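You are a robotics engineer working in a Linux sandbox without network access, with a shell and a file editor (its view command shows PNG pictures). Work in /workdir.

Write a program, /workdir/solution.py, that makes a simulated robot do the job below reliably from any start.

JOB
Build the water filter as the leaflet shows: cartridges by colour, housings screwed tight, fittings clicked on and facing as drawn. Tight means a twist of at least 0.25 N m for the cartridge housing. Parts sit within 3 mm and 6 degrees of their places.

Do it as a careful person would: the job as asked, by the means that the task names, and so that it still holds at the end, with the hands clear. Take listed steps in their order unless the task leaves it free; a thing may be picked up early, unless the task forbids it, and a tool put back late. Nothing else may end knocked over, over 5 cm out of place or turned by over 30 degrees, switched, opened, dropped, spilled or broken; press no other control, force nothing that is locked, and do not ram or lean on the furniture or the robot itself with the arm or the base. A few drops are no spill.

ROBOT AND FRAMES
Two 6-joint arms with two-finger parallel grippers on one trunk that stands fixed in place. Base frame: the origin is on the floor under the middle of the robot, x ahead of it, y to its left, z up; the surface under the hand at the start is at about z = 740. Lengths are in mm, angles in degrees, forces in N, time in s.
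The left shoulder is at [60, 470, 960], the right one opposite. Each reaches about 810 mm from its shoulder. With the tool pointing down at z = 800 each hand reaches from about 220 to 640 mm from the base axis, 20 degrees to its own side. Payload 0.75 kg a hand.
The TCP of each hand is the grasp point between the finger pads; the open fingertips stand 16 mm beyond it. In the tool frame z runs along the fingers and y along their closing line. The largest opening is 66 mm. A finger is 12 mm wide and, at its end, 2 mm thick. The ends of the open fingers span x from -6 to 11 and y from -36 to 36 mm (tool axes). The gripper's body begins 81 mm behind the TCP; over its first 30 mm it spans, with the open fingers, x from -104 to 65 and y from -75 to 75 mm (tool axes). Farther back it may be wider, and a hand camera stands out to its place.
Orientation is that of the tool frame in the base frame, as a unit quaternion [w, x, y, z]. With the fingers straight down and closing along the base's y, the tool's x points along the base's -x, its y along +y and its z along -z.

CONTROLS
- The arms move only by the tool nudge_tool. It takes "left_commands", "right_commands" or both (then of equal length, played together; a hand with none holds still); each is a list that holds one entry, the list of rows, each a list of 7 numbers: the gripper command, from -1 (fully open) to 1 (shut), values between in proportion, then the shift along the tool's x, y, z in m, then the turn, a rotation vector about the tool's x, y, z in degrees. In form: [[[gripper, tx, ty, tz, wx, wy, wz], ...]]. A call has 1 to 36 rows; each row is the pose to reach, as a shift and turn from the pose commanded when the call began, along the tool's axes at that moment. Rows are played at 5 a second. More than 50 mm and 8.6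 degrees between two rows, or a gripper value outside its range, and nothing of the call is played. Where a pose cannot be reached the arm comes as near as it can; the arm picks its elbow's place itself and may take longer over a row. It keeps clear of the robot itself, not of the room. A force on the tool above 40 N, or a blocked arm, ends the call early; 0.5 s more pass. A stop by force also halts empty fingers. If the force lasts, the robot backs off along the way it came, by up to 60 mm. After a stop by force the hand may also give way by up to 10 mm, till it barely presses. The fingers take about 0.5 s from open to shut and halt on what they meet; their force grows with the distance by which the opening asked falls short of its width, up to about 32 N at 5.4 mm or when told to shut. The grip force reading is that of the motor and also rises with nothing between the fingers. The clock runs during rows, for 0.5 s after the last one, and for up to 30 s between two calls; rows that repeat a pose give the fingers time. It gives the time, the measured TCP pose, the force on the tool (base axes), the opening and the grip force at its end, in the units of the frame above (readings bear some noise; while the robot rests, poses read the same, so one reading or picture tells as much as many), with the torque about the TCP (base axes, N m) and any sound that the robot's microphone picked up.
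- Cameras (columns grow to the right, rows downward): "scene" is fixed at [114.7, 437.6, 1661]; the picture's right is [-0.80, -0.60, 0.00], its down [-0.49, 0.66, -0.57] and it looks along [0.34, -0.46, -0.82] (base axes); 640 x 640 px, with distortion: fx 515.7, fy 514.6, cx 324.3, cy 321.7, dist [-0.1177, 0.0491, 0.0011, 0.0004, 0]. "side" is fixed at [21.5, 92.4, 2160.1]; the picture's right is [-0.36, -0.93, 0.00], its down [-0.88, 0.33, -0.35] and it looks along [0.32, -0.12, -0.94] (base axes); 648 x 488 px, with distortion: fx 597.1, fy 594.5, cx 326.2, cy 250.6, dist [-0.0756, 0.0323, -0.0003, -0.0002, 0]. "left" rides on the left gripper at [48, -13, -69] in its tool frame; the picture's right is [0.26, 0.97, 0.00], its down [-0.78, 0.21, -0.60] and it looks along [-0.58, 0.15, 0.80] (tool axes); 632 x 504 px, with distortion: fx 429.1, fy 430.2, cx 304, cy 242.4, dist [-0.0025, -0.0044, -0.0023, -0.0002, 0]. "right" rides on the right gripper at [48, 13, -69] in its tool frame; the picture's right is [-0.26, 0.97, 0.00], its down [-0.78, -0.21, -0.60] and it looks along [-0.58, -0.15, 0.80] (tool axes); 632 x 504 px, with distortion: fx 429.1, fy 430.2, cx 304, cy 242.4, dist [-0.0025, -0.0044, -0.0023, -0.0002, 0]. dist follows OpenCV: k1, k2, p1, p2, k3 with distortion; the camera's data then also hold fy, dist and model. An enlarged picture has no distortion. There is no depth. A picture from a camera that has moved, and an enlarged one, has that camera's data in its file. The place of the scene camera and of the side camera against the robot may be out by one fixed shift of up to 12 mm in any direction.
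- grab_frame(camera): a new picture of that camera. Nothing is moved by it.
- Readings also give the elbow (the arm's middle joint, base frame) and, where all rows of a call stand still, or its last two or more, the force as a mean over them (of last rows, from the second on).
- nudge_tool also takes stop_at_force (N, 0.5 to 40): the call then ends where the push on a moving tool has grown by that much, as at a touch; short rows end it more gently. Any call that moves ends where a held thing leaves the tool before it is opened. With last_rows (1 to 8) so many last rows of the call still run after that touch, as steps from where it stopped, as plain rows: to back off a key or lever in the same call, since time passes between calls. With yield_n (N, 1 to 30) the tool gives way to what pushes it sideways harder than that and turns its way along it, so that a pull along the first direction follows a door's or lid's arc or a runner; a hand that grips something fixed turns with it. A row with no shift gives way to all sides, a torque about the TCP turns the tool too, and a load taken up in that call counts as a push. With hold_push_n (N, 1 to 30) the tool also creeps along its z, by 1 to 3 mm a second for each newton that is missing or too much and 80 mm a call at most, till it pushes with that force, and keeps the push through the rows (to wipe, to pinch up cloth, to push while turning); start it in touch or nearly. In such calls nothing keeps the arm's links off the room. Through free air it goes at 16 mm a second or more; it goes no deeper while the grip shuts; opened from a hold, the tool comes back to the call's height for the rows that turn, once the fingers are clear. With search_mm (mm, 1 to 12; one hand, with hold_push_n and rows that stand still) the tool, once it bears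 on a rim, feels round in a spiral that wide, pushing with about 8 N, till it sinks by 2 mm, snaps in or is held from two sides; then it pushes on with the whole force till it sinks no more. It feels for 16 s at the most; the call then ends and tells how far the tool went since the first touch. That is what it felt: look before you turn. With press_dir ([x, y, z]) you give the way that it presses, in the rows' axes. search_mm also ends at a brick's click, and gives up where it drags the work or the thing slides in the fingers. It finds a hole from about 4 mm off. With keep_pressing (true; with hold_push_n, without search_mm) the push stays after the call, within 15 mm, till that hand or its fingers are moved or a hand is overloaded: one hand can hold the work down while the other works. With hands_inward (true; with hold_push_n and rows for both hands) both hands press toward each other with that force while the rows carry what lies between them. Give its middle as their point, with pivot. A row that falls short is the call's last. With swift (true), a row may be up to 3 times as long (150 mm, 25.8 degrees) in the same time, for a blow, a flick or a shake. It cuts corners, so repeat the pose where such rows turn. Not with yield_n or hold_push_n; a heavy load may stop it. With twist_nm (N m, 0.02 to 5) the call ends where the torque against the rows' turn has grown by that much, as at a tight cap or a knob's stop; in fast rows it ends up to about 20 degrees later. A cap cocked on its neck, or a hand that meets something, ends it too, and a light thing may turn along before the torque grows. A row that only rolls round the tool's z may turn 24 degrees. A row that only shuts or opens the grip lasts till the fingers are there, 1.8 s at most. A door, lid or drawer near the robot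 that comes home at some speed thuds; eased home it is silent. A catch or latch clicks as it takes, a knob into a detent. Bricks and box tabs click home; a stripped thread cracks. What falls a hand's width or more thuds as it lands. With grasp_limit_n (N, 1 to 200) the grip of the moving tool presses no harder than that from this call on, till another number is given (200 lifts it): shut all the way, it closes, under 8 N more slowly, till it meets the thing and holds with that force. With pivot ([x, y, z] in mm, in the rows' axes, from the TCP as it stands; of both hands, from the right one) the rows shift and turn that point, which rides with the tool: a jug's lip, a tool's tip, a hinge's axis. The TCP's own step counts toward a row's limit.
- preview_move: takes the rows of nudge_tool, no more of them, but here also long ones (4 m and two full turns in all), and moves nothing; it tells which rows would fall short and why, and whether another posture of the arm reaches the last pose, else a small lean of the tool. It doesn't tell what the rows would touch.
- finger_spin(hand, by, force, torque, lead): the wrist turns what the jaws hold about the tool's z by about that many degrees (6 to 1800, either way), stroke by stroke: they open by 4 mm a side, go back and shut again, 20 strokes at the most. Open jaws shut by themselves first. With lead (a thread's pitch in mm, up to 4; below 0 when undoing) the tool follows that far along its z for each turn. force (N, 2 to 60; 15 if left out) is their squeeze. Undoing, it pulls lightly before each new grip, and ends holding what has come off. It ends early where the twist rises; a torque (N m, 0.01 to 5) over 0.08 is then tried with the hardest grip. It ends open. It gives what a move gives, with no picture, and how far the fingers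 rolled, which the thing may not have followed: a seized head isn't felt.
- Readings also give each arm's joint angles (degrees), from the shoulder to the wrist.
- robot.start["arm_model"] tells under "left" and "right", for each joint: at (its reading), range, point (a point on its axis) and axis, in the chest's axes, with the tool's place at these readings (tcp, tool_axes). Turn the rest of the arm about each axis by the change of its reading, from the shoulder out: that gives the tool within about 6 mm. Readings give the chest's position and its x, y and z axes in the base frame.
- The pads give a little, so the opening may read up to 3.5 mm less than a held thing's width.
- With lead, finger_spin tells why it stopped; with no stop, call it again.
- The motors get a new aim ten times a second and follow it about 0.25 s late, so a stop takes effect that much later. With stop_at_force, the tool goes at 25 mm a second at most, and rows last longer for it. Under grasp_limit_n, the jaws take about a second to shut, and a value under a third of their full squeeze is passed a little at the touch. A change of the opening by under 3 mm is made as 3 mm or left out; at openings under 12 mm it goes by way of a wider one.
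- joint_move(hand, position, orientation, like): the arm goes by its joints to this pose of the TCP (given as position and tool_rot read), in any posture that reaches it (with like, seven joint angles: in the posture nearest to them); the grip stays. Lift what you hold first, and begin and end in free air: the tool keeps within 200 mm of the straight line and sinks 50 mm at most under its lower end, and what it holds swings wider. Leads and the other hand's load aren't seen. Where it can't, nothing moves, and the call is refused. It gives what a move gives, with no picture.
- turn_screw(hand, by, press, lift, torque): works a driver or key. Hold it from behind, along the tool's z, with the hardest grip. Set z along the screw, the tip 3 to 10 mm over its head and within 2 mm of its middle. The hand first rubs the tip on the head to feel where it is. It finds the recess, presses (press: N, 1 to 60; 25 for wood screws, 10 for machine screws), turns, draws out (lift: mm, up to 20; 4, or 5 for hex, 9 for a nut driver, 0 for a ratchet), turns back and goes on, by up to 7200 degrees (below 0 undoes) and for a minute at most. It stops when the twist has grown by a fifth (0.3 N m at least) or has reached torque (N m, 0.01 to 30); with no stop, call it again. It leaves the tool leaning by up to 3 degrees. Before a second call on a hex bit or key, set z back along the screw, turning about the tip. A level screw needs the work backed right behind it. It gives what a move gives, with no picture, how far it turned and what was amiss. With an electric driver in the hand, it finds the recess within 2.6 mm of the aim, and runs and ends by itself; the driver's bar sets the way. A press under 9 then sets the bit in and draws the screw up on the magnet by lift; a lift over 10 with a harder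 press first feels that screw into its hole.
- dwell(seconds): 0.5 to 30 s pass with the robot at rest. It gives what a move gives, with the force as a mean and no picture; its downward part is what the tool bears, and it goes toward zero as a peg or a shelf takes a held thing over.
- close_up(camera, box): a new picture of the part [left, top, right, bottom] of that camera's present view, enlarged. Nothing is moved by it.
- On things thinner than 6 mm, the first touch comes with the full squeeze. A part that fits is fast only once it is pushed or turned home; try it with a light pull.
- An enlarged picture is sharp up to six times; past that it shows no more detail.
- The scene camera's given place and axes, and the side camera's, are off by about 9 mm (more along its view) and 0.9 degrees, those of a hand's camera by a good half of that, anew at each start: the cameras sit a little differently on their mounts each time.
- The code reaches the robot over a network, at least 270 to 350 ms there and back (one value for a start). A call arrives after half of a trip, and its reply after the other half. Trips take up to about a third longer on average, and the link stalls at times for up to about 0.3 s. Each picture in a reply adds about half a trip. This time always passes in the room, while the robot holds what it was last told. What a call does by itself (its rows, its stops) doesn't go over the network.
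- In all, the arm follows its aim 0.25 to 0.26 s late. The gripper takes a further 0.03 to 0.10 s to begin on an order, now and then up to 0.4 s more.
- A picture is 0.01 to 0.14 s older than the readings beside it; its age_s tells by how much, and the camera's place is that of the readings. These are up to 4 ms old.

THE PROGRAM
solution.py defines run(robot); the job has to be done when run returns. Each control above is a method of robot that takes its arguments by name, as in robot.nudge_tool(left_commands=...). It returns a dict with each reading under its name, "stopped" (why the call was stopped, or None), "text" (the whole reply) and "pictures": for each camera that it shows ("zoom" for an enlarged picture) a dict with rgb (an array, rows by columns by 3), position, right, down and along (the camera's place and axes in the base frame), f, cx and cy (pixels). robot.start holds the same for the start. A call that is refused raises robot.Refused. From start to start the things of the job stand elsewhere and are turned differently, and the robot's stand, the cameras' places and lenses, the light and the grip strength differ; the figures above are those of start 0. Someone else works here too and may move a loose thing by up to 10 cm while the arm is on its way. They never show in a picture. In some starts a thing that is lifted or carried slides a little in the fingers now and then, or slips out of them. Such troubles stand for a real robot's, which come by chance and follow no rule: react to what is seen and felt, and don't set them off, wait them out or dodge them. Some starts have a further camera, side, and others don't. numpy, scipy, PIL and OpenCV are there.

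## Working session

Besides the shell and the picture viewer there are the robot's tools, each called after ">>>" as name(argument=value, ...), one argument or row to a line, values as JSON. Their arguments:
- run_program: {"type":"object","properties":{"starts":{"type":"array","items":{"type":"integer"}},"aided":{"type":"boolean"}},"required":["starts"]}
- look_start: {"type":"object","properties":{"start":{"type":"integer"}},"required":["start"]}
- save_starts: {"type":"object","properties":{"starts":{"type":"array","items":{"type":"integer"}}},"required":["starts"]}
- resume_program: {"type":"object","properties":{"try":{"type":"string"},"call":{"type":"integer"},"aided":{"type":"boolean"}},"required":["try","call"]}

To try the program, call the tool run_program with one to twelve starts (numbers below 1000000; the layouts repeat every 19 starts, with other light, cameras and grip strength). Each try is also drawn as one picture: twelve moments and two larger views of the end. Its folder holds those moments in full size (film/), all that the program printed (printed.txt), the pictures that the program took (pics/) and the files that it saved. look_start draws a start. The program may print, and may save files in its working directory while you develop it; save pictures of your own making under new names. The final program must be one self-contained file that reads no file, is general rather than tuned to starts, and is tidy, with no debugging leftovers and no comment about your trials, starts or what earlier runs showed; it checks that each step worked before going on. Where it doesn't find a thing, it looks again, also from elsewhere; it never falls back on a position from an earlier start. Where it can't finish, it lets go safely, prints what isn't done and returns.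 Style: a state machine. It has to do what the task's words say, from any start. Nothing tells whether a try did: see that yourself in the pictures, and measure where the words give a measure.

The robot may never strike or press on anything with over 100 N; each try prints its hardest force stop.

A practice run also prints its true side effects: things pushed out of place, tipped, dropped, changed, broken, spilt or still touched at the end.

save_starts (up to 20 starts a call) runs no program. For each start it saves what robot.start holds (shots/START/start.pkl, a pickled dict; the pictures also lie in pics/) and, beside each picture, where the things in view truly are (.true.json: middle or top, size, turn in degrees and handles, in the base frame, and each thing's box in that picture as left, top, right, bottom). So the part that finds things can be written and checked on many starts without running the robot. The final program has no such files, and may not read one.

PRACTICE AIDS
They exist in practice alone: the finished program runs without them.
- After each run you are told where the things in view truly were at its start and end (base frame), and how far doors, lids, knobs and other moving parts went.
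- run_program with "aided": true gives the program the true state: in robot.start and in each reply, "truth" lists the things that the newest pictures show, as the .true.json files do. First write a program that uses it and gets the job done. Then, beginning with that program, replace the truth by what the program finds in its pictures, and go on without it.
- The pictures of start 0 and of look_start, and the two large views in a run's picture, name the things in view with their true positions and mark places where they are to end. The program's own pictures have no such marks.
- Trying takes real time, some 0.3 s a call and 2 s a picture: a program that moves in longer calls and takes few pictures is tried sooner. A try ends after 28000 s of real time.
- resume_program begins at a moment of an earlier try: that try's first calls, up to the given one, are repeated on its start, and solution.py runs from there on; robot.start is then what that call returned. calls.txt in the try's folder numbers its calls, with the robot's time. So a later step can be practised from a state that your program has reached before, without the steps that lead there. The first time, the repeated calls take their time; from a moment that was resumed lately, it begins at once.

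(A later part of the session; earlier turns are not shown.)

```bash
cd /workdir; cat src/e_search.py src/f_arm.py src/g_calibration.py
```

```text
class Evidence:
    """Maps of a shrunk view of where it has edges of each direction."""

    def __init__(self, view, zoom):
        self.view, self.zoom = view, zoom
        image = cv2.resize(view.rgb.astype(np.float32), None, fx=self.zoom, fy=self.zoom, interpolation=cv2.INTER_AREA)
        image = cv2.GaussianBlur(image, (0, 0), 0.6)
        self.height, self.width = image.shape[:2]
        gx, gy = (cv2.Sobel(image, cv2.CV_32F, *order) / 4 for order in ((1, 0), (0, 1)))
        xx, xy, yy = dot(gx, gx), dot(gx, gy), dot(gy, gy)
        strength = np.minimum(np.sqrt(xx + yy) * 160 / (image.mean(2) + 40) / 30, 1)
        direction = np.arctan2(2 * xy, xx - yy)
        disc = cv2.getStructuringElement(cv2.MORPH_ELLIPSE, (5, 5))
        maps = [strength * np.maximum(np.cos(direction - k * np.pi / 6), 0) ** 3 for k in range(12)]
        self.edges = np.stack([cv2.dilate(np.uint8(m * 255), disc) for m in maps])

    def scores(self, shape, T, shifts, others=()):
        """How well the shape fits at pose T after each of the level shifts."""
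        outline = Outline(self.view, shape, T, others)
        if len(outline) < 12:
            return np.zeros(len(shifts))
        pick = np.unique(np.linspace(0, len(outline) - 1, 90).astype(int))
        pixels, normals = outline.pixels[pick], outline.normals[pick]
        rates = np.stack([self.view.pixels(outline.points[pick] + e) - pixels for e in (X, Y)])
        at = ((pixels + np.tensordot(shifts, rates, 1) + 0.5) * self.zoom).astype(int)
        column, row = np.clip(at[..., 0], 0, self.width - 1), np.clip(at[..., 1], 0, self.height - 1)
        direction = np.round(heading(normals) / 15).astype(int) % 12
        return self.edges[direction, row, column].mean(1) / 255 * np.sqrt(len(outline) / outline.whole)


evidence = lru_cache(24)(Evidence)


def grid(reach, spacing):
    steps = np.arange(-round(reach / spacing), round(reach / spacing) + 1) * spacing
    return np.stack(np.meshgrid(steps, steps), -1).reshape(-1, 2).astype(float)


def turned(T, degrees, point=(0, 0, 0)):
    """Pose T turned about the vertical through a point of its body."""
    return moved(T, np.r_[0, 0, 0, 0, 0, degrees], apply(T, point))


def search(views, shape, T, reach, turns=(0,), others=(), count=3):
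    """The likeliest poses of a shape, shifted level and turned from T, best first."""
    scales = [view.scale(apply(T, shape.centre)) for view in views]
    maps = [evidence(view, 0.7 ** max(0, round(np.log(1.1 / scale) / np.log(0.7)))) for view, scale in zip(views, scales)]
    shifts = grid(reach, 2.5)
    poses = [turned(T, degrees, shape.centre) for degrees in turns]
    scores = np.array([sum(m.scores(shape, P, shifts, others) for m in maps) for P in poses])
    found = []
    for _ in range(count):
        turn, shift = np.unravel_index(scores.argmax(), scores.shape)
        found.append((scores[turn, shift], shifted(poses[turn], np.r_[shifts[shift], 0])))
        scores[:, norm(shifts - shifts[shift]) < 8] = -1
    return found


CELL = 4.0
CORNER = np.array([160.0, -840.0])
PLACES = np.moveaxis(np.indices((190, 420)), 0, -1) * CELL + CORNER


def cells(points, split=1):
    """Indices into maps over the table, whose cells may be split."""
    return tuple(np.clip(((points[..., i] - CORNER[i]) * (split / CELL) + 0.5).astype(int), 0, PLACES.shape[i] * split - 1)
                 for i in (0, 1))


class Overhead:
    """Maps over the table of the colours that some views show at each height."""

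    def __init__(self, views):
        self.views, self.tints, self.masks, self.weights, self.shown, self.maps = views, [], [], [], {}, {}
        for view in views:
            small = cv2.resize(view.rgb, None, fx=0.5, fy=0.5, interpolation=cv2.INTER_AREA)
            self.tints.append(tint(small) - view.wood)
            self.masks.append(np.full(small.shape[:2], 255, np.uint8))
            for shape, T in view.screens:
                self.blank(view, self.masks[-1], shape, T)
            rays = np.dstack([PLACES, np.full(PLACES.shape[:2], TABLE + 20)]) - view.eye
            ahead = dot(unit(rays), view.pose[:3, 2]) > 0.2
            self.weights.append(np.float32(ahead * np.minimum(-rays[..., 2] / norm(rays) / 0.8, 1) ** 3 / 255))

    @staticmethod
    def blank(view, mask, shape, T):
        for solid in shape.solids:
            points = apply(T, solid.points)
            points = points[(points - view.eye) @ view.pose[:3, 2] > 5]
            if len(points):
                outline = cv2.convexHull(np.clip(view.pixels(points) / 2, -9999, 9999).astype(np.int32))
                cv2.fillConvexPoly(mask, outline, 0)
                cv2.polylines(mask, [outline], True, 0, 3)

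    def explain(self, shape, T):
        """Leaves out the pixels of a thing that is known."""
        self.maps.clear()
        for view, mask in zip(self.views, self.masks):
            self.blank(view, mask, shape, T)

    def level(self, colour, height):
        """The share of the views that show the colour at each place of a level."""
        if colour not in self.shown:
            self.shown[colour] = [(likeness(tints, colour) * 255).astype(np.uint8) for tints in self.tints]
        if (colour, height) not in self.maps:
            votes, count = 0.0, 0.25
            for view, shown, mask, weight in zip(self.views, self.shown[colour], self.masks, self.weights):
                (fx, fy), (cx, cy) = view.focal / 2, view.middle / 2 - 0.25
                axes = np.c_[Y * CELL, X * CELL, np.r_[CORNER, height] - view.eye]
                warp = np.array([[fx, 0, cx], [0, fy, cy], [0, 0, 1]]) @ view.pose[:3, :3].T @ axes
                shown, mask = (cv2.warpPerspective(image, warp, weight.shape[::-1], flags=cv2.WARP_INVERSE_MAP | 1)
                               for image in (shown & mask, mask))
                votes, count = votes + shown * weight, count + mask * weight
            self.maps[colour, height] = votes / count
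        return self.maps[colour, height]

    def table(self, on_it):
        """How far each place lies within the table top that bears a given point."""
        wood = np.uint8(self.level(COLOURS.index("wood"), TABLE) > 0.72)
        wood = cv2.morphologyEx(wood, cv2.MORPH_OPEN, np.ones((5, 5)))
        _, labels = cv2.connectedComponents(wood)
        near = labels[(norm(PLACES - on_it[:2]) < 420) & (labels > 0)]
        top = np.isin(labels, near).astype(np.uint8)
        cv2.fillConvexPoly(top, cv2.convexHull(cv2.findNonZero(top)), 1)
        return cv2.distanceTransform(np.pad(top, 1), cv2.DIST_L2, 5)[1:-1, 1:-1] * CELL

    def candidates(self, kind, rest, count, free=True, floor=TABLE):
        """The likeliest poses of a thing that rests in a given way, as (score, pose)."""
        points, colours, weights = probes(kind, rest)
        plain = kind in ROUND and abs(RESTS[kind][rest][2, 2]) > 0.99
        yaws = np.arange(0, 360, 360 if plain else np.clip(350 // SHAPES[kind].size, 3, 15))
        size, pad = PLACES.shape[:2], int(norm(points[:, :2]).max() / CELL) + 2
        keys = list(zip(colours, (np.round((points[:, 2] + floor - TABLE) / 8) * 8 + TABLE)))
        levels = {key: np.pad(self.level(*key), pad) for key in set(keys)}
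        scores = np.zeros((len(yaws), *size), np.float32)
        for score, yaw in zip(scores, yaws):
            offsets = np.round(points @ about(2, yaw).T / CELL).astype(int) + pad
            for (i, j, _), key, weight in zip(offsets, keys, weights):
                score += levels[key][i:i + size[0], j:j + size[1]] * weight
        scores *= free
        found, reach = [], int(min(0.6 * SHAPES[kind].size, 40) / CELL) + 1
        for _ in range(count):
            turn, i, j = np.unravel_index(scores.argmax(), scores.shape)
            found.append((scores[turn, i, j],
                          pose(np.r_[PLACES[i, j], floor], about(2, yaws[turn])) @ RESTS[kind][rest]))
            scores[abs(wrap(yaws - yaws[turn])) < 70, max(i - reach, 0):i + reach, max(j - reach, 0):j + reach] = 0
        return found


@lru_cache(None)
def probes(kind, rest):
    """Points on a resting thing that should show their colour, and beside it that should not."""
    shape, T = SHAPES[kind], RESTS[kind][rest]
    chance = np.random.default_rng(0)
    marks = shape.marks[shape.marks[:, 3] > COLOURS.index("wood")]
    marks = marks[~shape.hides(marks[:, :3], apply(inverse(T), Z * 1e4), -3.5)]
    shares = {colour: np.sqrt((marks[:, 3] == colour).sum()) for colour in set(marks[:, 3])}
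    rows = []
    for colour, share in shares.items():
        share /= sum(shares.values())
        points = apply(T, chance.permutation(marks[marks[:, 3] == colour, :3])[:int(3 + 30 * share)])
        rows += [(*point, colour, share / len(points)) for point in points]
    rows = np.array(rows)
    beside = np.repeat(rows, 24, 0)
    beside[:, :3] += about(2, chance.uniform(0, 360, len(beside)))[..., 0] * chance.uniform(8, 30, (len(beside), 1))
    column = np.stack([np.c_[beside[:, :2], np.full(len(beside), z)] for z in np.linspace(0, rows[:, 2].max(), 12)])
    gap = shape.distance(apply(inverse(T), column)).min(0)
    beside = chance.permutation(beside[(gap > 5) & (gap < 14)])[:24]
    beside[:, 4] = -0.8 / max(len(beside), 1)
    rows = np.vstack([rows, beside])
    return rows[:, :3], rows[:, 3].astype(int), rows[:, 4].astype(np.float32)


# ---------------------------------------------------------------- the arms

ERROR_SPREAD = np.array([2.0] * 6 + [4.0] * 3 + [0.5] * 3 + [4.0] * 3 + [0.3] * 3)
JOINT_STIFFNESS = np.array([43, 265, 227, 78, 37, 10.4])


def slack(hand, q):
    """Middle and half width of the band in which each joint rests beside its aim."""
    T, elbow, wrist, _ = chain(hand, q)
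    out = unit((wrist - SHOULDER[hand])[:2])
    sag = (np.array([elbow, wrist, T[:3, 3]]) - SHOULDER[hand])[:, :2] @ out @ [1.1e-3, 1.55e-3, 1.0e-3]
    sag = max(sag, 0.4)
    return np.array([0, sag, 0.35, 0, 0.15, 0]), np.array([0.16, 0.8 * sag, 0.3, 0.1, 0.22, 0.08])


def stride(hand, a, b, pace):
    """How many rows a move of the joints takes, at so many mm to the row."""
    T = forward(hand, np.linspace(a, b, 9))
    steps = difference(T[:-1], T[1:]) * 8
    return max(norm(steps[:, :3]).max() / pace, norm(steps[:, 3:]).max() / 7.5, abs(b - a).max() / 9)


class Arm:
    """One arm: its readings, the errors of these readings, and moves that allow for its friction."""

    def __init__(self, rig, hand):
        self.rig, self.hand = rig, hand
        self.errors = np.zeros(18)
        self.grip, self.limit = -1.0, 200.0
        self.read(rig.robot.start)
        self.aim = self.q - slack(hand, self.q)[0]
        self.mount = inverse(forward(hand, self.q)) @ View(rig.robot.start["pictures"][hand]).given

    def read(self, reply):
        """Takes the joint angles, sharpened by the finer reading of the pose."""
        w, x, y, z = reply[self.hand + "_tool_rot"]
        T = pose(reply[self.hand + "_position"], Rotation.from_quat([x, y, z, w]).as_matrix())
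        q = np.delete(np.array(reply[self.hand + "_joint angles"], float), 2)
        weight = np.array([20, 20, 20, 12, 12, 12.0])
        J = jacobian(self.hand, q) * weight[:, None]
        miss = difference(forward(self.hand, q), T) * weight
        self.q = q + np.linalg.solve(J.T @ J + 900 * np.eye(6), J.T @ miss)
        self.width = reply[self.hand + "_grip_width"]
        self.force = np.array(reply[self.hand + "_contact_force"])
        self.torque = np.array(reply[self.hand + "_ft_torque"])

    def stand(self, errors):
        return moved(np.eye(4), errors[12:], SHOULDER[self.hand])

    def tool_at(self, q, errors=None):
        errors = self.errors if errors is None else errors
        return self.stand(errors) @ forward(self.hand, q + errors[:6])

    def lens(self, errors=None):
        """The pose of the hand's camera in the tool frame."""
        return moved(self.mount, (self.errors if errors is None else errors)[6:12], self.mount[:3, 3])

    def camera_at(self, q):
        return self.tool_at(q) @ self.lens()

    def joints(self, T):
        """The joint readings at which the tool truly has these poses."""
        return joints_for(self.hand, inverse(self.stand(self.errors)) @ T) - self.errors[:6]

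    @property
    def tool(self):
        return self.tool_at(self.q)

    @property
    def shape(self):
        return hand_shape(self.hand, round(self.width))

    def look(self, at=None, radius=None):
        """A picture from the hand's camera, enlarged about a point if one is given."""
        view = self.rig.picture(self.hand, self.camera_at(self.q), at, radius)
        view.arm, view.q, view.pose = self, self.q, self.camera_at(self.q)
        view.screens = [(fingers_shape(round(self.width)), self.tool)]
        return view

    def send(self, aims, **options):
        """Plays joint aims as rows; returns the last reply."""
        for first in range(0, len(aims), 36):
            part = np.array(aims[first:first + 36])
            steps = inverse(forward(self.hand, self.aim)) @ forward(self.hand, part)
            rows = np.c_[np.full(len(part), self.grip), steps[:, :3, 3] / 1000, rot_vector(steps)]
            reply = self.rig.call("nudge_tool", **{self.hand + "_commands": [rows.tolist()]}, **options)
            self.aim = part[-1]
            if reply["stopped"]:
                self.aim = self.q - slack(self.hand, self.q)[0]
                break
        return reply

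    def follow(self, path, pace=35.0, push=None, rest=1, free=True, **options):
        """Goes through joint readings, each aim set past the friction; push adds a wrench at the end."""
        middle, half = slack(self.hand, self.q)
        side = np.clip((self.aim + middle - self.q) / half, -1, 1)
        aims, last = [self.aim], self.q

        def head_for(q, extra=0.0):
            middle, half = slack(self.hand, q)
            aim = q - middle + half * side + extra
            count = max(stride(self.hand, aims[-1], aim, 42), stride(self.hand, last, q, pace))
            aims.extend(np.linspace(aims[-1], aim, int(count) + 2)[1:])

        for index, q in enumerate(path):
            side = np.where(abs(q - last) > 0.05, np.sign(q - last), side)
            moving = abs(q - last) > 0.05
            if index == 0:
                head_for(last)
            head_for(q)
            last = q
        if push is not None:
            J = jacobian(self.hand, last) * np.r_[[0.18 / np.pi] * 3, 1, 1, 1][:, None]
            for share in (0.33, 0.66, 1):
                head_for(last, share * np.degrees(J.T @ push / JOINT_STIFFNESS))
        reply = self.send(aims[1:] + aims[-1:] * rest, **options)
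        if free and push is None and not reply["stopped"]:
            middle, half = slack(self.hand, self.q)
            found = (self.aim + middle - self.q) / half
            self.aim = self.aim + 0.6 * half * (np.where(moving, side, np.clip(found, -1, 1)) - found)
        return reply

    def line(self, T, step=8.0):
        """Joint readings along the straight way to a tool pose."""
        start = self.tool
        way = difference(start, T)
        count = int(max(norm(way[:3]) / step, norm(way[3:]) / 5)) + 1
        return self.joints(np.array([moved(start, way * k / count, start[:3, 3]) for k in range(1, count + 1)]))

    def glide(self, T, step=8.0, **options):
        return self.follow(self.line(T, step), **options)

    def settle(self, T, point=TIP, within=(0.6, 1.2), tries=6):
        """Brings the tool to a pose, until a point of it is within (level, height) of its place."""
        for _ in range(tries):
            miss = difference(self.tool, T, point)
            if norm(miss[:2]) < within[0] and abs(miss[2]) < within[1] and norm(miss[3:]) < 0.8:
                return True
            self.glide(T)
        return False

    def jaws(self, width, limit=None, rows=3):
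        self.grip = float(np.clip(1 - 2 * width / OPEN, -1, 1))
        self.limit = self.limit if limit is None else limit
        return self.send([self.aim] * rows, grasp_limit_n=self.limit)


class Rig:
    """The robot, with both arms kept up to date by every reply."""

    def __init__(self, robot):
        self.robot = robot
        self.arms = {hand: Arm(self, hand) for hand in HANDS}
        self.cameras = {name: View(picture) for name, picture in robot.start["pictures"].items()}

    def call(self, control, **arguments):
        reply = getattr(self.robot, control)(**arguments)
        for arm in self.arms.values():
            if arm.hand + "_position" in reply:
                arm.read(reply)
        return reply

    def picture(self, camera, T, at=None, radius=None):
        """A new picture of a camera that has pose T: whole, or the part round a point."""
        whole = self.cameras[camera]
        whole.pose = T
        if at is not None:
            half = whole.size / whole.size.min() * max(radius * whole.scale(at), whole.size.min() / 12)
            if half[0] < 0.42 * whole.size[0]:
                middle = np.clip(whole.pixels(at), half, whole.size - half)
                box = np.r_[middle - half, middle + half].round().astype(int).tolist()
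                return View(self.call("close_up", camera=camera, box=box)["pictures"]["zoom"])
        return View(self.call("grab_frame", camera=camera)["pictures"][camera])


# ---------------------------------------------------------------- calibration

def viewpoints(arm, target, distances, tilts):
    """Joint readings at which the hand's camera sees a point just beyond the fingertips."""
    lens = arm.lens()
    sight = lens[:3, :3] @ unit([0, -0.25, 1])
    tilt, azimuth, roll, distance = (a.ravel() for a in np.meshgrid(
        tilts, np.arange(0, 360, 30), np.arange(0, 360, 30), distances))
    R = about(2, azimuth) @ about(1, 180 - tilt) @ about(2, roll) @ align(sight, Z)
    q = arm.joints(pose(target - R @ lens[:3, 3] - (R @ sight) * distance[:, None], R))
    return q[joint_margin(q) > 6]


def solve_errors(arms, sights, base):
    """Fits the errors of the arms and the base's place to sights: {view: (base as seen, weight)}."""
    groups = []
    for hand in HANDS:
        views = [view for view in sights if view.arm is arms[hand]]
        if views:
            groups.append((arms[hand], views, np.array([view.q for view in views]),
                           *map(np.array, zip(*(sights[view] for view in views)))))

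    def placed(x):
        return moved(base, np.r_[x[-3:-1], 0, 0, 0, x[-1]], base[:3, 3])

    def residuals(x):
        errors = dict(zip(HANDS, x[:36].reshape(2, 18)))
        rows = [x[:36] / np.tile(ERROR_SPREAD, 2), x[36:] / 30]
        for arm, _, q, seen, weight in groups:
            cameras = arm.tool_at(q, errors[arm.hand]) @ arm.lens(errors[arm.hand])
            rows.append((weight @ difference(cameras @ seen, placed(x), SHAPES["base"].centre)[..., None]).ravel())
        return np.concatenate(rows)

    start = np.r_[arms["left"].errors, arms["right"].errors, 0, 0, 0]
    result = least_squares(residuals, start, loss="soft_l1", f_scale=2.5, max_nfev=12)
    for hand, errors in zip(HANDS, result.x[:36].reshape(2, 18)):
        arms[hand].errors = errors
    views = [view for group in groups for view in group[1]]
    return placed(result.x), dict(zip(views, norm(result.fun[39:].reshape(-1, 6))))


def sight_base(view, base, reach):
    """The base as one view shows it and the weight of that sight, or None."""
    shape = SHAPES["base"]
    view.pose = view.arm.camera_at(view.q)
    starts = [T for _, T in search([view], shape, base, reach, np.arange(-8, 9, 2))] if reach else [base]
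    fit = max((fit_pose([view], shape, T, np.full(6, 0.02), reach=8) for T in starts), key=lambda fit: fit.quality)
    fit = fit_pose([view], shape, fit.pose, np.full(6, 0.001))
    view.fit = fit
    if fit.quality < 0.62 or fit.seen < 0.25:
        return None
    spread = np.linalg.inv(fit.information + 1e-4 * np.eye(6)) + np.diag([0.25] * 3 + [0.08] * 3) ** 2
    return inverse(view.pose) @ fit.pose, np.linalg.cholesky(np.linalg.inv(spread)).T


def spot_base(views):
    """The rough pose of the base, from the first view that shows it clearly, or None."""
    shape, fits = SHAPES["base"], []
    for view in views:
        for score, T in Overhead([view]).candidates("base", 0, 3):
            if score > 0.2:
                fit = fit_pose([view], shape, search([view], shape, T, 15, range(-6, 7, 2))[0][1], np.full(6, 0.02), reach=8)
                if fit.seen > 0.6 and fit.quality > 0.6:
                    fits.append(fit)
        if any(fit.quality > 0.76 for fit in fits):
            break
    return levelled(max(fits, key=lambda fit: fit.quality).pose, TABLE) if fits else None


def calibrate(arms, views, base):
    """Finds the errors of the arms from their views of the base; returns its pose and the good views."""
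    shown = {view: len(Outline(view, SHAPES["base"], base)) for view in views}
    sights = {}
    for view in sorted(views, key=shown.get, reverse=True):
        known = sum(other.arm is view.arm for other in sights)
        sight = shown[view] > 100 and sight_base(view, base, 70 if known < 3 else 25)
        if sight:
            sights[view] = sight
            base, _ = solve_errors(arms, sights, base)
    for limit in (12, 7):
        sights = {view: sight for view in views if (sight := sight_base(view, base, 0))}
        if not sights:
            break
        base, misses = solve_errors(arms, sights, base)
        sights = {view: sight for view, sight in sights.items() if misses[view] < limit}
        base, _ = solve_errors(arms, sights, base)
    for view in views:
        view.pose = view.arm.camera_at(view.q)
        view.screens = [(view.screens[0][0], view.arm.tool_at(view.q))]
    return base, list(sights)
```

```bash
cd /workdir; cat src/h_world.py src/i_planner.py src/k_job.py
```

```text
# ---------------------------------------------------------------- what is where

KIT = ["base", "leaflet", "rack", "seal", "housing", "plug", "cap", "gauge", "strainer", "resin", "carbon",
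       "sediment", "elbow", "faucet", "stand", "collar"]
FIXTURES = {"base", "leaflet", "rack", "stand"}
FLOORS = {"seal": (0, 24), "faucet": (0, 7)}
STANDING = np.array([0.01, 0.01, 0.5, 2, 2, 0.01])
LYING = np.array([0.01, 0.01, 0.1, 0.03, 0.03, 0.01])


def judge(views, kind, T, others, reach=0.0, turns=(0,)):
    """Fits a resting thing in the views that show it best; its quality is the mean of their own fits."""
    shape = SHAPES[kind]
    stiffness = STANDING if abs(T[2, 2]) > 0.99 else LYING
    centre = apply(T, shape.centre)
    views = [view for view in views if view.inside(view.pixels(centre), -shape.size * view.scale(centre) / 2)]
    outlines = [Outline(view, shape, T, others) for view in views]
    worth = [len(o) ** 2 / o.whole * np.sqrt(o.view.scale(centre)) for o in outlines]
    views = [views[i] for i in np.argsort(worth)[::-1][:4] if worth[i] > 0.3 * max(worth)]
    if views and reach:
        T = search(views, shape, T, reach, turns, others, 1)[0][1]
    fit = fit_pose(views, shape, T, stiffness, others, reach=6, rounds=5)
    if fit.quality > 0.15:
        fit = fit_pose(views, shape, fit.pose, stiffness, others, anchor=T, rounds=4)
        fits = [fit_pose([view], shape, fit.pose, np.full(6, 0.3), others, reach=3, rounds=3) for view in views]
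        fit.seen = sum(own.seen for own in fits)
        fit.quality = sum(own.quality * own.seen for own in fits) / (fit.seen + 0.1)
    return fit


class Thing:
    """A thing of the kit; it has no pose while it is lost or held, and a seat once it is mounted."""

    def __init__(self, kind):
        self.kind, self.shape = kind, SHAPES[kind]
        self.pose = self.seat = None
        self.travel = 0.0

    @property
    def centre(self):
        return apply(self.pose, self.shape.centre)


class World:
    """The things on the table, as far as they are known."""

    def __init__(self):
        self.things = [Thing(kind) for kind in KIT for _ in range(COUNTS.get(kind, 1))]
        self.base = self.things[0]
        self.inland = None

    def of(self, kind):
        return [thing for thing in self.things if thing.kind == kind]

    def known(self, *but):
        return [thing for thing in self.things if thing.pose is not None and thing not in but]

    def others(self, *but):
        return [(thing.shape, thing.pose) for thing in self.known(*but)]

    def move_base(self, T):
        change = T @ inverse(self.base.pose)
        for thing in self.known():
            if thing.seat or thing is self.base:
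                thing.pose = change @ thing.pose

    def overlaps(self, shape, T):
        points = apply(T, shape.marks[::3, :3])
        return any((other.distance(apply(inverse(P), points)) < -1).mean() > 0.12 for other, P in self.others()
                   if norm(apply(P, other.centre) - apply(T, shape.centre)) < other.size + shape.size)

    def find(self, views, things, anywhere=False):
        """Looks over the table for things that have no pose; with anywhere, also on the base and the rack."""
        overhead = Overhead(views)
        if self.inland is None:
            self.inland = overhead.table(self.base.pose[:3, 3])
        explained = set(self.of("rack") + self.of("faucet") + [self.base] * anywhere)
        for kind in KIT:
            wanted = [thing for thing in things if thing.kind == kind]
            if wanted:
                for thing in set(self.known()) - explained:
                    overhead.explain(thing.shape, thing.pose)
                    explained.add(thing)
                for fit in self.sightings(overhead, kind, len(wanted), anywhere):
                    if wanted and fit.quality > 0.48 and not self.overlaps(SHAPES[kind], fit.pose):
                        wanted.pop().pose = fit.pose

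    def sightings(self, overhead, kind, count, anywhere):
        """Fits of a kind of thing at its likeliest places, best first."""
        free = PLACES[..., 0] > self.base.pose[0, 3] + 100 if kind == "leaflet" else self.inland > 20
        floors = [(TABLE + height, free) for height in FLOORS.get(kind, (0,))]
        for host, height in ((self.base, DECK), (self.of("rack")[0], 16)):
            if anywhere and kind not in FIXTURES and host.pose is not None:
                level = np.dstack([PLACES, np.full(free.shape, TABLE + 8)])
                floors.append((TABLE + height, host.shape.distance(apply(inverse(host.pose), level)) < 0))
        guesses = [guess for rest in range(len(RESTS[kind])) for floor, where in floors
                   for guess in overhead.candidates(kind, rest, 5 + count, where, floor)]
        guesses = [(score, T) for score, T in guesses if score > 0.15 and not self.overlaps(SHAPES[kind], T)]
        guesses.sort(key=lambda guess: -guess[0])
        reach, turns = (12, range(-10, 11, 5)) if kind == "faucet" else (0, ())
        fits = [(score, judge(overhead.views, kind, T, self.others(), reach, turns))
                for score, T in guesses[:24] if score > 0.4 * guesses[0][0]]
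        return [fit for score, fit in sorted(fits, key=lambda pair: -pair[1].quality - 0.3 * pair[0])]


class Terrain:
    """Height maps of the things, widened by four margins; beside the table there may be walls."""

    def __init__(self, world, *but, more=()):
        height = np.zeros(np.multiply(PLACES.shape[:2], 2), np.float32)
        for shape, T in [*world.others(*but), *more]:
            points = apply(T, shape.cloud)
            rows, columns = cells(np.array([points.min(0) - 2, points.max(0) + 4]), 2)
            patch = height[slice(*rows), slice(*columns)]
            if patch.size:
                places = (np.moveaxis(np.indices(patch.shape), 0, -1) + [rows[0], columns[0]]) * CELL / 2 + CORNER
                places = np.c_[places.reshape(-1, 2), np.full(patch.size, TABLE)]
                into = inverse(T)
                top = shape.crossing(apply(into, places), apply(into, places.mean(0) + Z * 1e5), 0) * 1e5
                np.maximum(patch, top.reshape(patch.shape), out=patch, casting="unsafe")
        beside = cv2.dilate(np.uint8(world.inland[60:120].any(0))[None], np.ones((1, 13)))[0] == 0
        height[:, np.repeat(beside, 2)] = 900
        self.maps = TABLE + np.array([cv2.dilate(height, cv2.getStructuringElement(cv2.MORPH_ELLIPSE, (size, size)))
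                                      for size in (3, 5, 11, 21)])
        self.room = cv2.distanceTransform(np.uint8(height == 0), cv2.DIST_L2, 5) * CELL / 2

    def gap(self, points, margin):
        """How far points are above the map of a margin."""
        return points[..., 2] - self.maps[(margin, *cells(points, 2))]


# ---------------------------------------------------------------- planning

BACK = 45.0


def round_z(*headings):
    return about(2, np.array(headings or range(0, 180, 15)))[..., 0]


def round_y(*slopes):
    return about(1, np.array(slopes, float))[..., 0]


# Where a thing may be gripped: point, closing lines, width, depth on the pads, cost.
SITES = {
    **{name: [((0, 0, 73), [Y], 36, 6, 0), ((0, 0, 46), [Y], 36, 6, 0.6)] for name in STATIONS},
    "housing": [((0, 0, 100), [Y], 55, 6, 0), ((0, 0, 58), [Y], 50.5, 6, 0.3), ((0, 0, 58), [Y], 50.5, 12, 0.9),
                ((0, 0, 8), [Y], 55.4, 8, 0.7)],
    "seal": [((0, 24.8, 2.3), [Y], 6, 13.5, 0)],
    "plug": [((0, 0, 15.5), [Y], 22.8, 12.5, 0), ((0, 0, 17), [Y], 22.8, 13, 0.5)],
    "strainer": [((0, 0, 18), [Y], 19.6, 12.5, 0), ((0, 0, 19.5), [Y], 19.6, 13, 0.5)],
    "cap": [((0, 0, 14), [Y], 29, 9, 0)],
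    "collar": [((0, 0, 5.5), [Y], 35.6, 12.5, 0), ((0, 0, 7), [Y], 35.6, 13, 0.5)],
    "gauge": [((0, 0, 45), [X], 42, 10.5, 0), ((0, 0, 47), [Y], 16.2, 8, 0), ((0, 0, 10), round_z(), 26, 10, 0.6),
              ((0, 0, 45), round_y(-50, -35, -18, 18, 35, 50), 42, 11.5, 0.5)],
    "elbow": [((0, 0, 29), round_z(60, 75, 90, 105, 120), 31, 8, 0), ((-8, 0, 33.8), [X], 47.3, 12.5, 0.8),
              ((0, 0, 13), round_z(), 31, 10, 0.4), ((0, 0, 22), [Z], 44, 10, 0.8)],
    "faucet": [((0, 0, 52), round_z(), 10.8, 11.5, 0.1), ((0, 0, 80), round_z(), 10.8, 12, 0.2),
               ((0, 0, 17), round_z(), 32, 9, 0), ((33, 0, 123.6), [Z], 10.8, 12.5, 2.5)],
}
STOPOVER_RESTS = {"housing": [0, 1], "gauge": [0, 1], "elbow": [0, 1, 2], "faucet": [1, 2], "strainer": [0, 1],
                  **{name: [0, 1] for name in STATIONS}}


@lru_cache(None)
def hand_cloud(hand, opening):
    """Points on a hand, and for each the margin that it has to keep."""
    solids = hand_shape(hand, opening).solids
    points = np.vstack([solid.surface(7.0 if index < 2 else 18.0) for index, solid in enumerate(solids)])
    points = points[(points[:, 2] > -25) | (np.arange(len(points)) % 3 == 0) | (points[:, 2] < -74)]
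    points = np.random.default_rng(0).permutation(points).astype(np.float32)
    return points, (points[:, 2] < -25).astype(int)


@lru_cache(None)
def grasps(kind):
    """Tool poses in the frame of a thing that the open hand can enter, with width, opening and cost."""
    found = []
    for point, lines, width, depth, cost in SITES[kind]:
        opening = min(round(width) + (8 if kind == "seal" else 12), OPEN)
        points = hand_shape("left", opening).cloud
        points = np.vstack([points[points[:, 2] > -130] - Z * back for back in (0, 12, 25)])
        shut = fingers_shape(round(width) + 4).cloud
        for line, slant, flip in product(lines, range(-180, 180, 5 if kind in ROUND else 10), (0, 180)):
            R = align(Y, line) @ about(1, 180 + slant) @ about(2, flip)
            T = pose(point - R @ [TIP[0], 0, depth], R)
            if SHAPES[kind].distance(apply(T, shut)).min() > 0.5 and SHAPES[kind].distance(apply(T, points)).min() > 2.5:
                found.append((T, width, opening, cost))
    return tuple(map(np.array, zip(*found)))


def clearance_cost(hand, tools, opening, terrain):
    """The cost of the hand's nearness to things at these poses; infinite where it would touch."""
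    points, margins = hand_cloud(hand, opening)
    cost = np.zeros(len(tools))
    for part in (slice(0, 40), slice(40, None)):
        for index in np.array_split(np.flatnonzero(cost < np.inf), len(tools) // 2000 + 1):
            at = apply(tools[index].astype(np.float32), points[part])
            for wider, (least, price) in enumerate((((-2.6, 3), np.inf), ((-3, 7), 1.2), ((-3, 14), 0.4))):
                near = (terrain.gap(at, margins[part] + wider) < np.take(least, margins[part])).any(1)
                cost[index[near]] = np.maximum(cost[index[near]], price)
                index, at = index[~near], at[~near]
    return cost


def posture_cost(arm, tools):
    """The cost of the arm's posture at these poses; infinite where it has none."""
    q = arm.joints(tools)
    lean = angle(tools[..., :3, 2], -Z)
    cost = ((lean / 50) ** 2 + (tools[..., 2, 1] / 0.45) ** 2 + (np.maximum(62 - q[..., 2], 0) / 20) ** 2
            + (np.maximum(28 - q[..., 4], 0) / 12) ** 2 + (np.maximum(12 - joint_margin(q), 0) / 8) ** 2)
    return np.where((joint_margin(q) > 1.5) & (lean < 95), cost, np.inf)


def tool_cost(arm, tools, opening, lift, terrain):
    """The cost of working at these poses, coming along the tool and leaving upward or the other way round."""
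    cost = posture_cost(arm, tools)
    index = np.flatnonzero(cost < np.inf)
    behind = tools[index] @ pose(-Z * BACK)
    reached = np.minimum(joint_margin(arm.joints(behind)), joint_margin(arm.joints(shifted(tools[index], Z * lift))))
    cost[index[reached < 0.5]] = np.inf
    for back in (0, BACK):
        index = np.flatnonzero(cost < np.inf)
        cost[index] += clearance_cost(arm.hand, tools[index] @ pose(-Z * back), opening, terrain)
    return cost


class Places:
    """Places for a thing, each with the poses that are as good as one another there."""

    def __init__(self, poses, travel=0.0, host=None, cost=0.0):
        self.poses, self.travel, self.host, self.cost = np.array(poses), travel, host, cost

    def costs(self, arm, holds, openings, terrain):
        """The cost of each place, pose and hold."""
        cost = np.full((*self.poses.shape[:2], len(holds)), np.inf)
        tilts = (self.poses[0, :, None] @ holds)[..., 2, :3]
        level = ((abs(tilts[..., 1]) < 0.66) & (tilts[..., 2] < 0.1)).any(0)
        for opening in set(openings[level]):
            index = np.flatnonzero(level & (openings == opening))
            tools = self.poses[:, :, None] @ holds[index]
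            cost[..., index] = tool_cost(arm, tools.reshape(-1, 4, 4), opening, self.travel + 25,
                                         terrain).reshape(tools.shape[:3])
        return cost


def equivalents(kind, T, step=10):
    """The poses that look like T: a round thing may be turned about its axis."""
    if kind not in ROUND:
        return T[None]
    if abs(T[2, 2]) > 0.9:
        return T @ pose(R=about(2, np.arange(0, 360, step)))
    across = unit(np.cross(Z, T[:3, 2]))
    return pose(T[:3, 3], np.c_[np.cross(across, T[:3, 2]), across, T[:3, 2]] @ about(2, np.arange(-40, 41, 10)))


def stopovers(world, thing, terrain, away_from=None):
    """Places on the table, or on the stand, where a thing can wait."""
    kind, turns = thing.kind, pose(R=about(2, np.arange(0, 360, 30)))
    room = np.minimum(terrain.room[::2, ::2], world.inland - 25)
    room[(PLACES[..., 0] < 280) | (np.min([norm(PLACES - at[:2]) for at in SHOULDER.values()], 0) > 620)] = 0
    if away_from is not None:
        room[norm(PLACES - away_from[:2]) < 190] = 0
    spots = []
    while room.max() > 25 and len(spots) < 70:
        spots.append(PLACES[np.unravel_index(room.argmax(), room.shape)])
        room[norm(PLACES - spots[-1]) < 35 + 0.1 * abs(spots[-1][1])] = 0
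    spots = pose(np.c_[np.reshape(spots, (-1, 2)), np.full(len(spots), TABLE)])
    found = []
    for index in STOPOVER_RESTS.get(kind, [0]):
        poses = spots[:, None] @ turns @ RESTS[kind][index]
        points = apply(poses, thing.shape.cloud[::3])
        free = (terrain.room[cells(points, 2)] > 12).all(-1) & (world.inland[cells(points)] > 30).all(-1)
        if kind in ROUND and index == 0:
            poses = [equivalents(kind, T, 20) for T in poses[free.all(1), 0]]
        else:
            poses = poses[free][:, None]
        if len(poses):
            found.append(Places(poses, cost=0.5 * (index > 0)))
    stand = world.of("stand")[0]
    if kind == "faucet" and stand.pose is not None:
        found.append(Places((levelled(stand.pose, TABLE + 10.4) @ turns)[:, None], 14.3, stand, 1.5))
    return found


class Transfer:
    """One move of a thing: the arm, the hold, the pose it is taken at, and where it goes."""

    def __init__(self, arm, hold, width, opening, source, places, poses):
        self.arm, self.hold, self.width, self.opening = arm, hold, width, opening
        self.source, self.places, self.poses = source, places, poses


def pick_cost(arms, thing, terrain):
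    """The cost of taking a thing with each of its equivalent poses, each arm and each hold."""
    holds, _, openings, _ = grasps(thing.kind)
    source = Places([equivalents(thing.kind, thing.pose)], thing.travel)
    return np.stack([source.costs(arm, holds, openings, terrain)[0] for arm in arms], 1)


def plan(arms, world, thing, goal, terrain, ahead=None, away_from=None):
    """The first transfer of the cheapest chain that brings a thing to the goal, or None. Given the
    terrain that lies ahead, the thing is only brought to where it can wait for that time."""
    holds, widths, openings, own = grasps(thing.kind)

    def step(places):
        costs = [places.costs(arm, holds, openings, ahead or terrain).min(1) for arm in arms]
        return np.stack(costs, 1) + places.cost + own

    first = pick_cost(arms, thing, terrain)
    if first.min() == np.inf:
        return None
    stops, onward = [goal], step(goal)
    if ahead or (first.min(0) + onward).min() > 4.5:
        stops += stopovers(world, thing, ahead or terrain, away_from)
        steps = np.concatenate([onward, *map(step, stops[1:])])
        rest = np.r_[0, np.full(len(steps) - 1, np.inf)]
        for _ in range(3):
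            rest = np.minimum(rest, 3 + (steps + (steps + rest[:, None, None]).min(0)).min((1, 2)))
        rest[0] = np.inf if ahead else 0
        onward = steps + rest[:, None, None]
    total = first.min(0) + onward
    if total.min() == np.inf:
        return None
    place, hand, hold = np.unravel_index(total.argmin(), total.shape)
    places, poses = [(places, poses) for places in stops for poses in places.poses][place]
    source = equivalents(thing.kind, thing.pose)[first[:, hand, hold].argmin()]
    transfer = Transfer(arms[hand], holds[hold], widths[hold], openings[hold], source, places, poses)
    transfer.cost = total.min()
    return transfer


# ---------------------------------------------------------------- the job

class Seat:
    """Where a kind of thing belongs on the base, how high above that it is let go, and its way down."""

    def __init__(self, step, kind, place, height, travel, above=0.0):
        self.step, self.kind, self.travel, self.above = step, kind, travel, above
        self.local = pose([*place, height])

    def pose(self, base):
        return base @ self.local

    def goal(self, base):
        return Places([equivalents(self.kind, shifted(self.pose(base), Z * self.above))], self.travel)


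def leaflet(base):
    """The seats in the order of the leaflet's steps; within a step, the farthest first."""
    stations = [(x, 0) for x in STATIONS.values()]
    seats = [*(Seat(2, "seal", place, DECK, 0, 16) for place in stations),
             *(Seat(3, name, (x, 0), DECK + 14.6, 16.2) for name, x in STATIONS.items()),
             *(Seat(4, "plug", place, DECK + 89.6, 9.8) for place in stations),
             *(Seat(5, "housing", place, DECK + 4.5, 99, 6) for place in stations),
             Seat(6, "strainer", INLET, DECK + 1.5, 13.3),
             Seat(7, "gauge", GAUGE_PIN, DECK, 15.8), Seat(7, "elbow", INLET, DECK, 23.4),
             Seat(8, "collar", CAP_PIN, DECK, 23.8), Seat(8, "collar", TAP_PIN, DECK, 23.8),
             Seat(9, "cap", CAP_PIN, DECK + 9, 14.8), Seat(9, "faucet", TAP_PIN, DECK + 9, 14.8)]
    return sorted(seats, key=lambda seat: (seat.step, -norm(seat.pose(base)[:3, 3] - list(SHOULDER.values())).min()))
```

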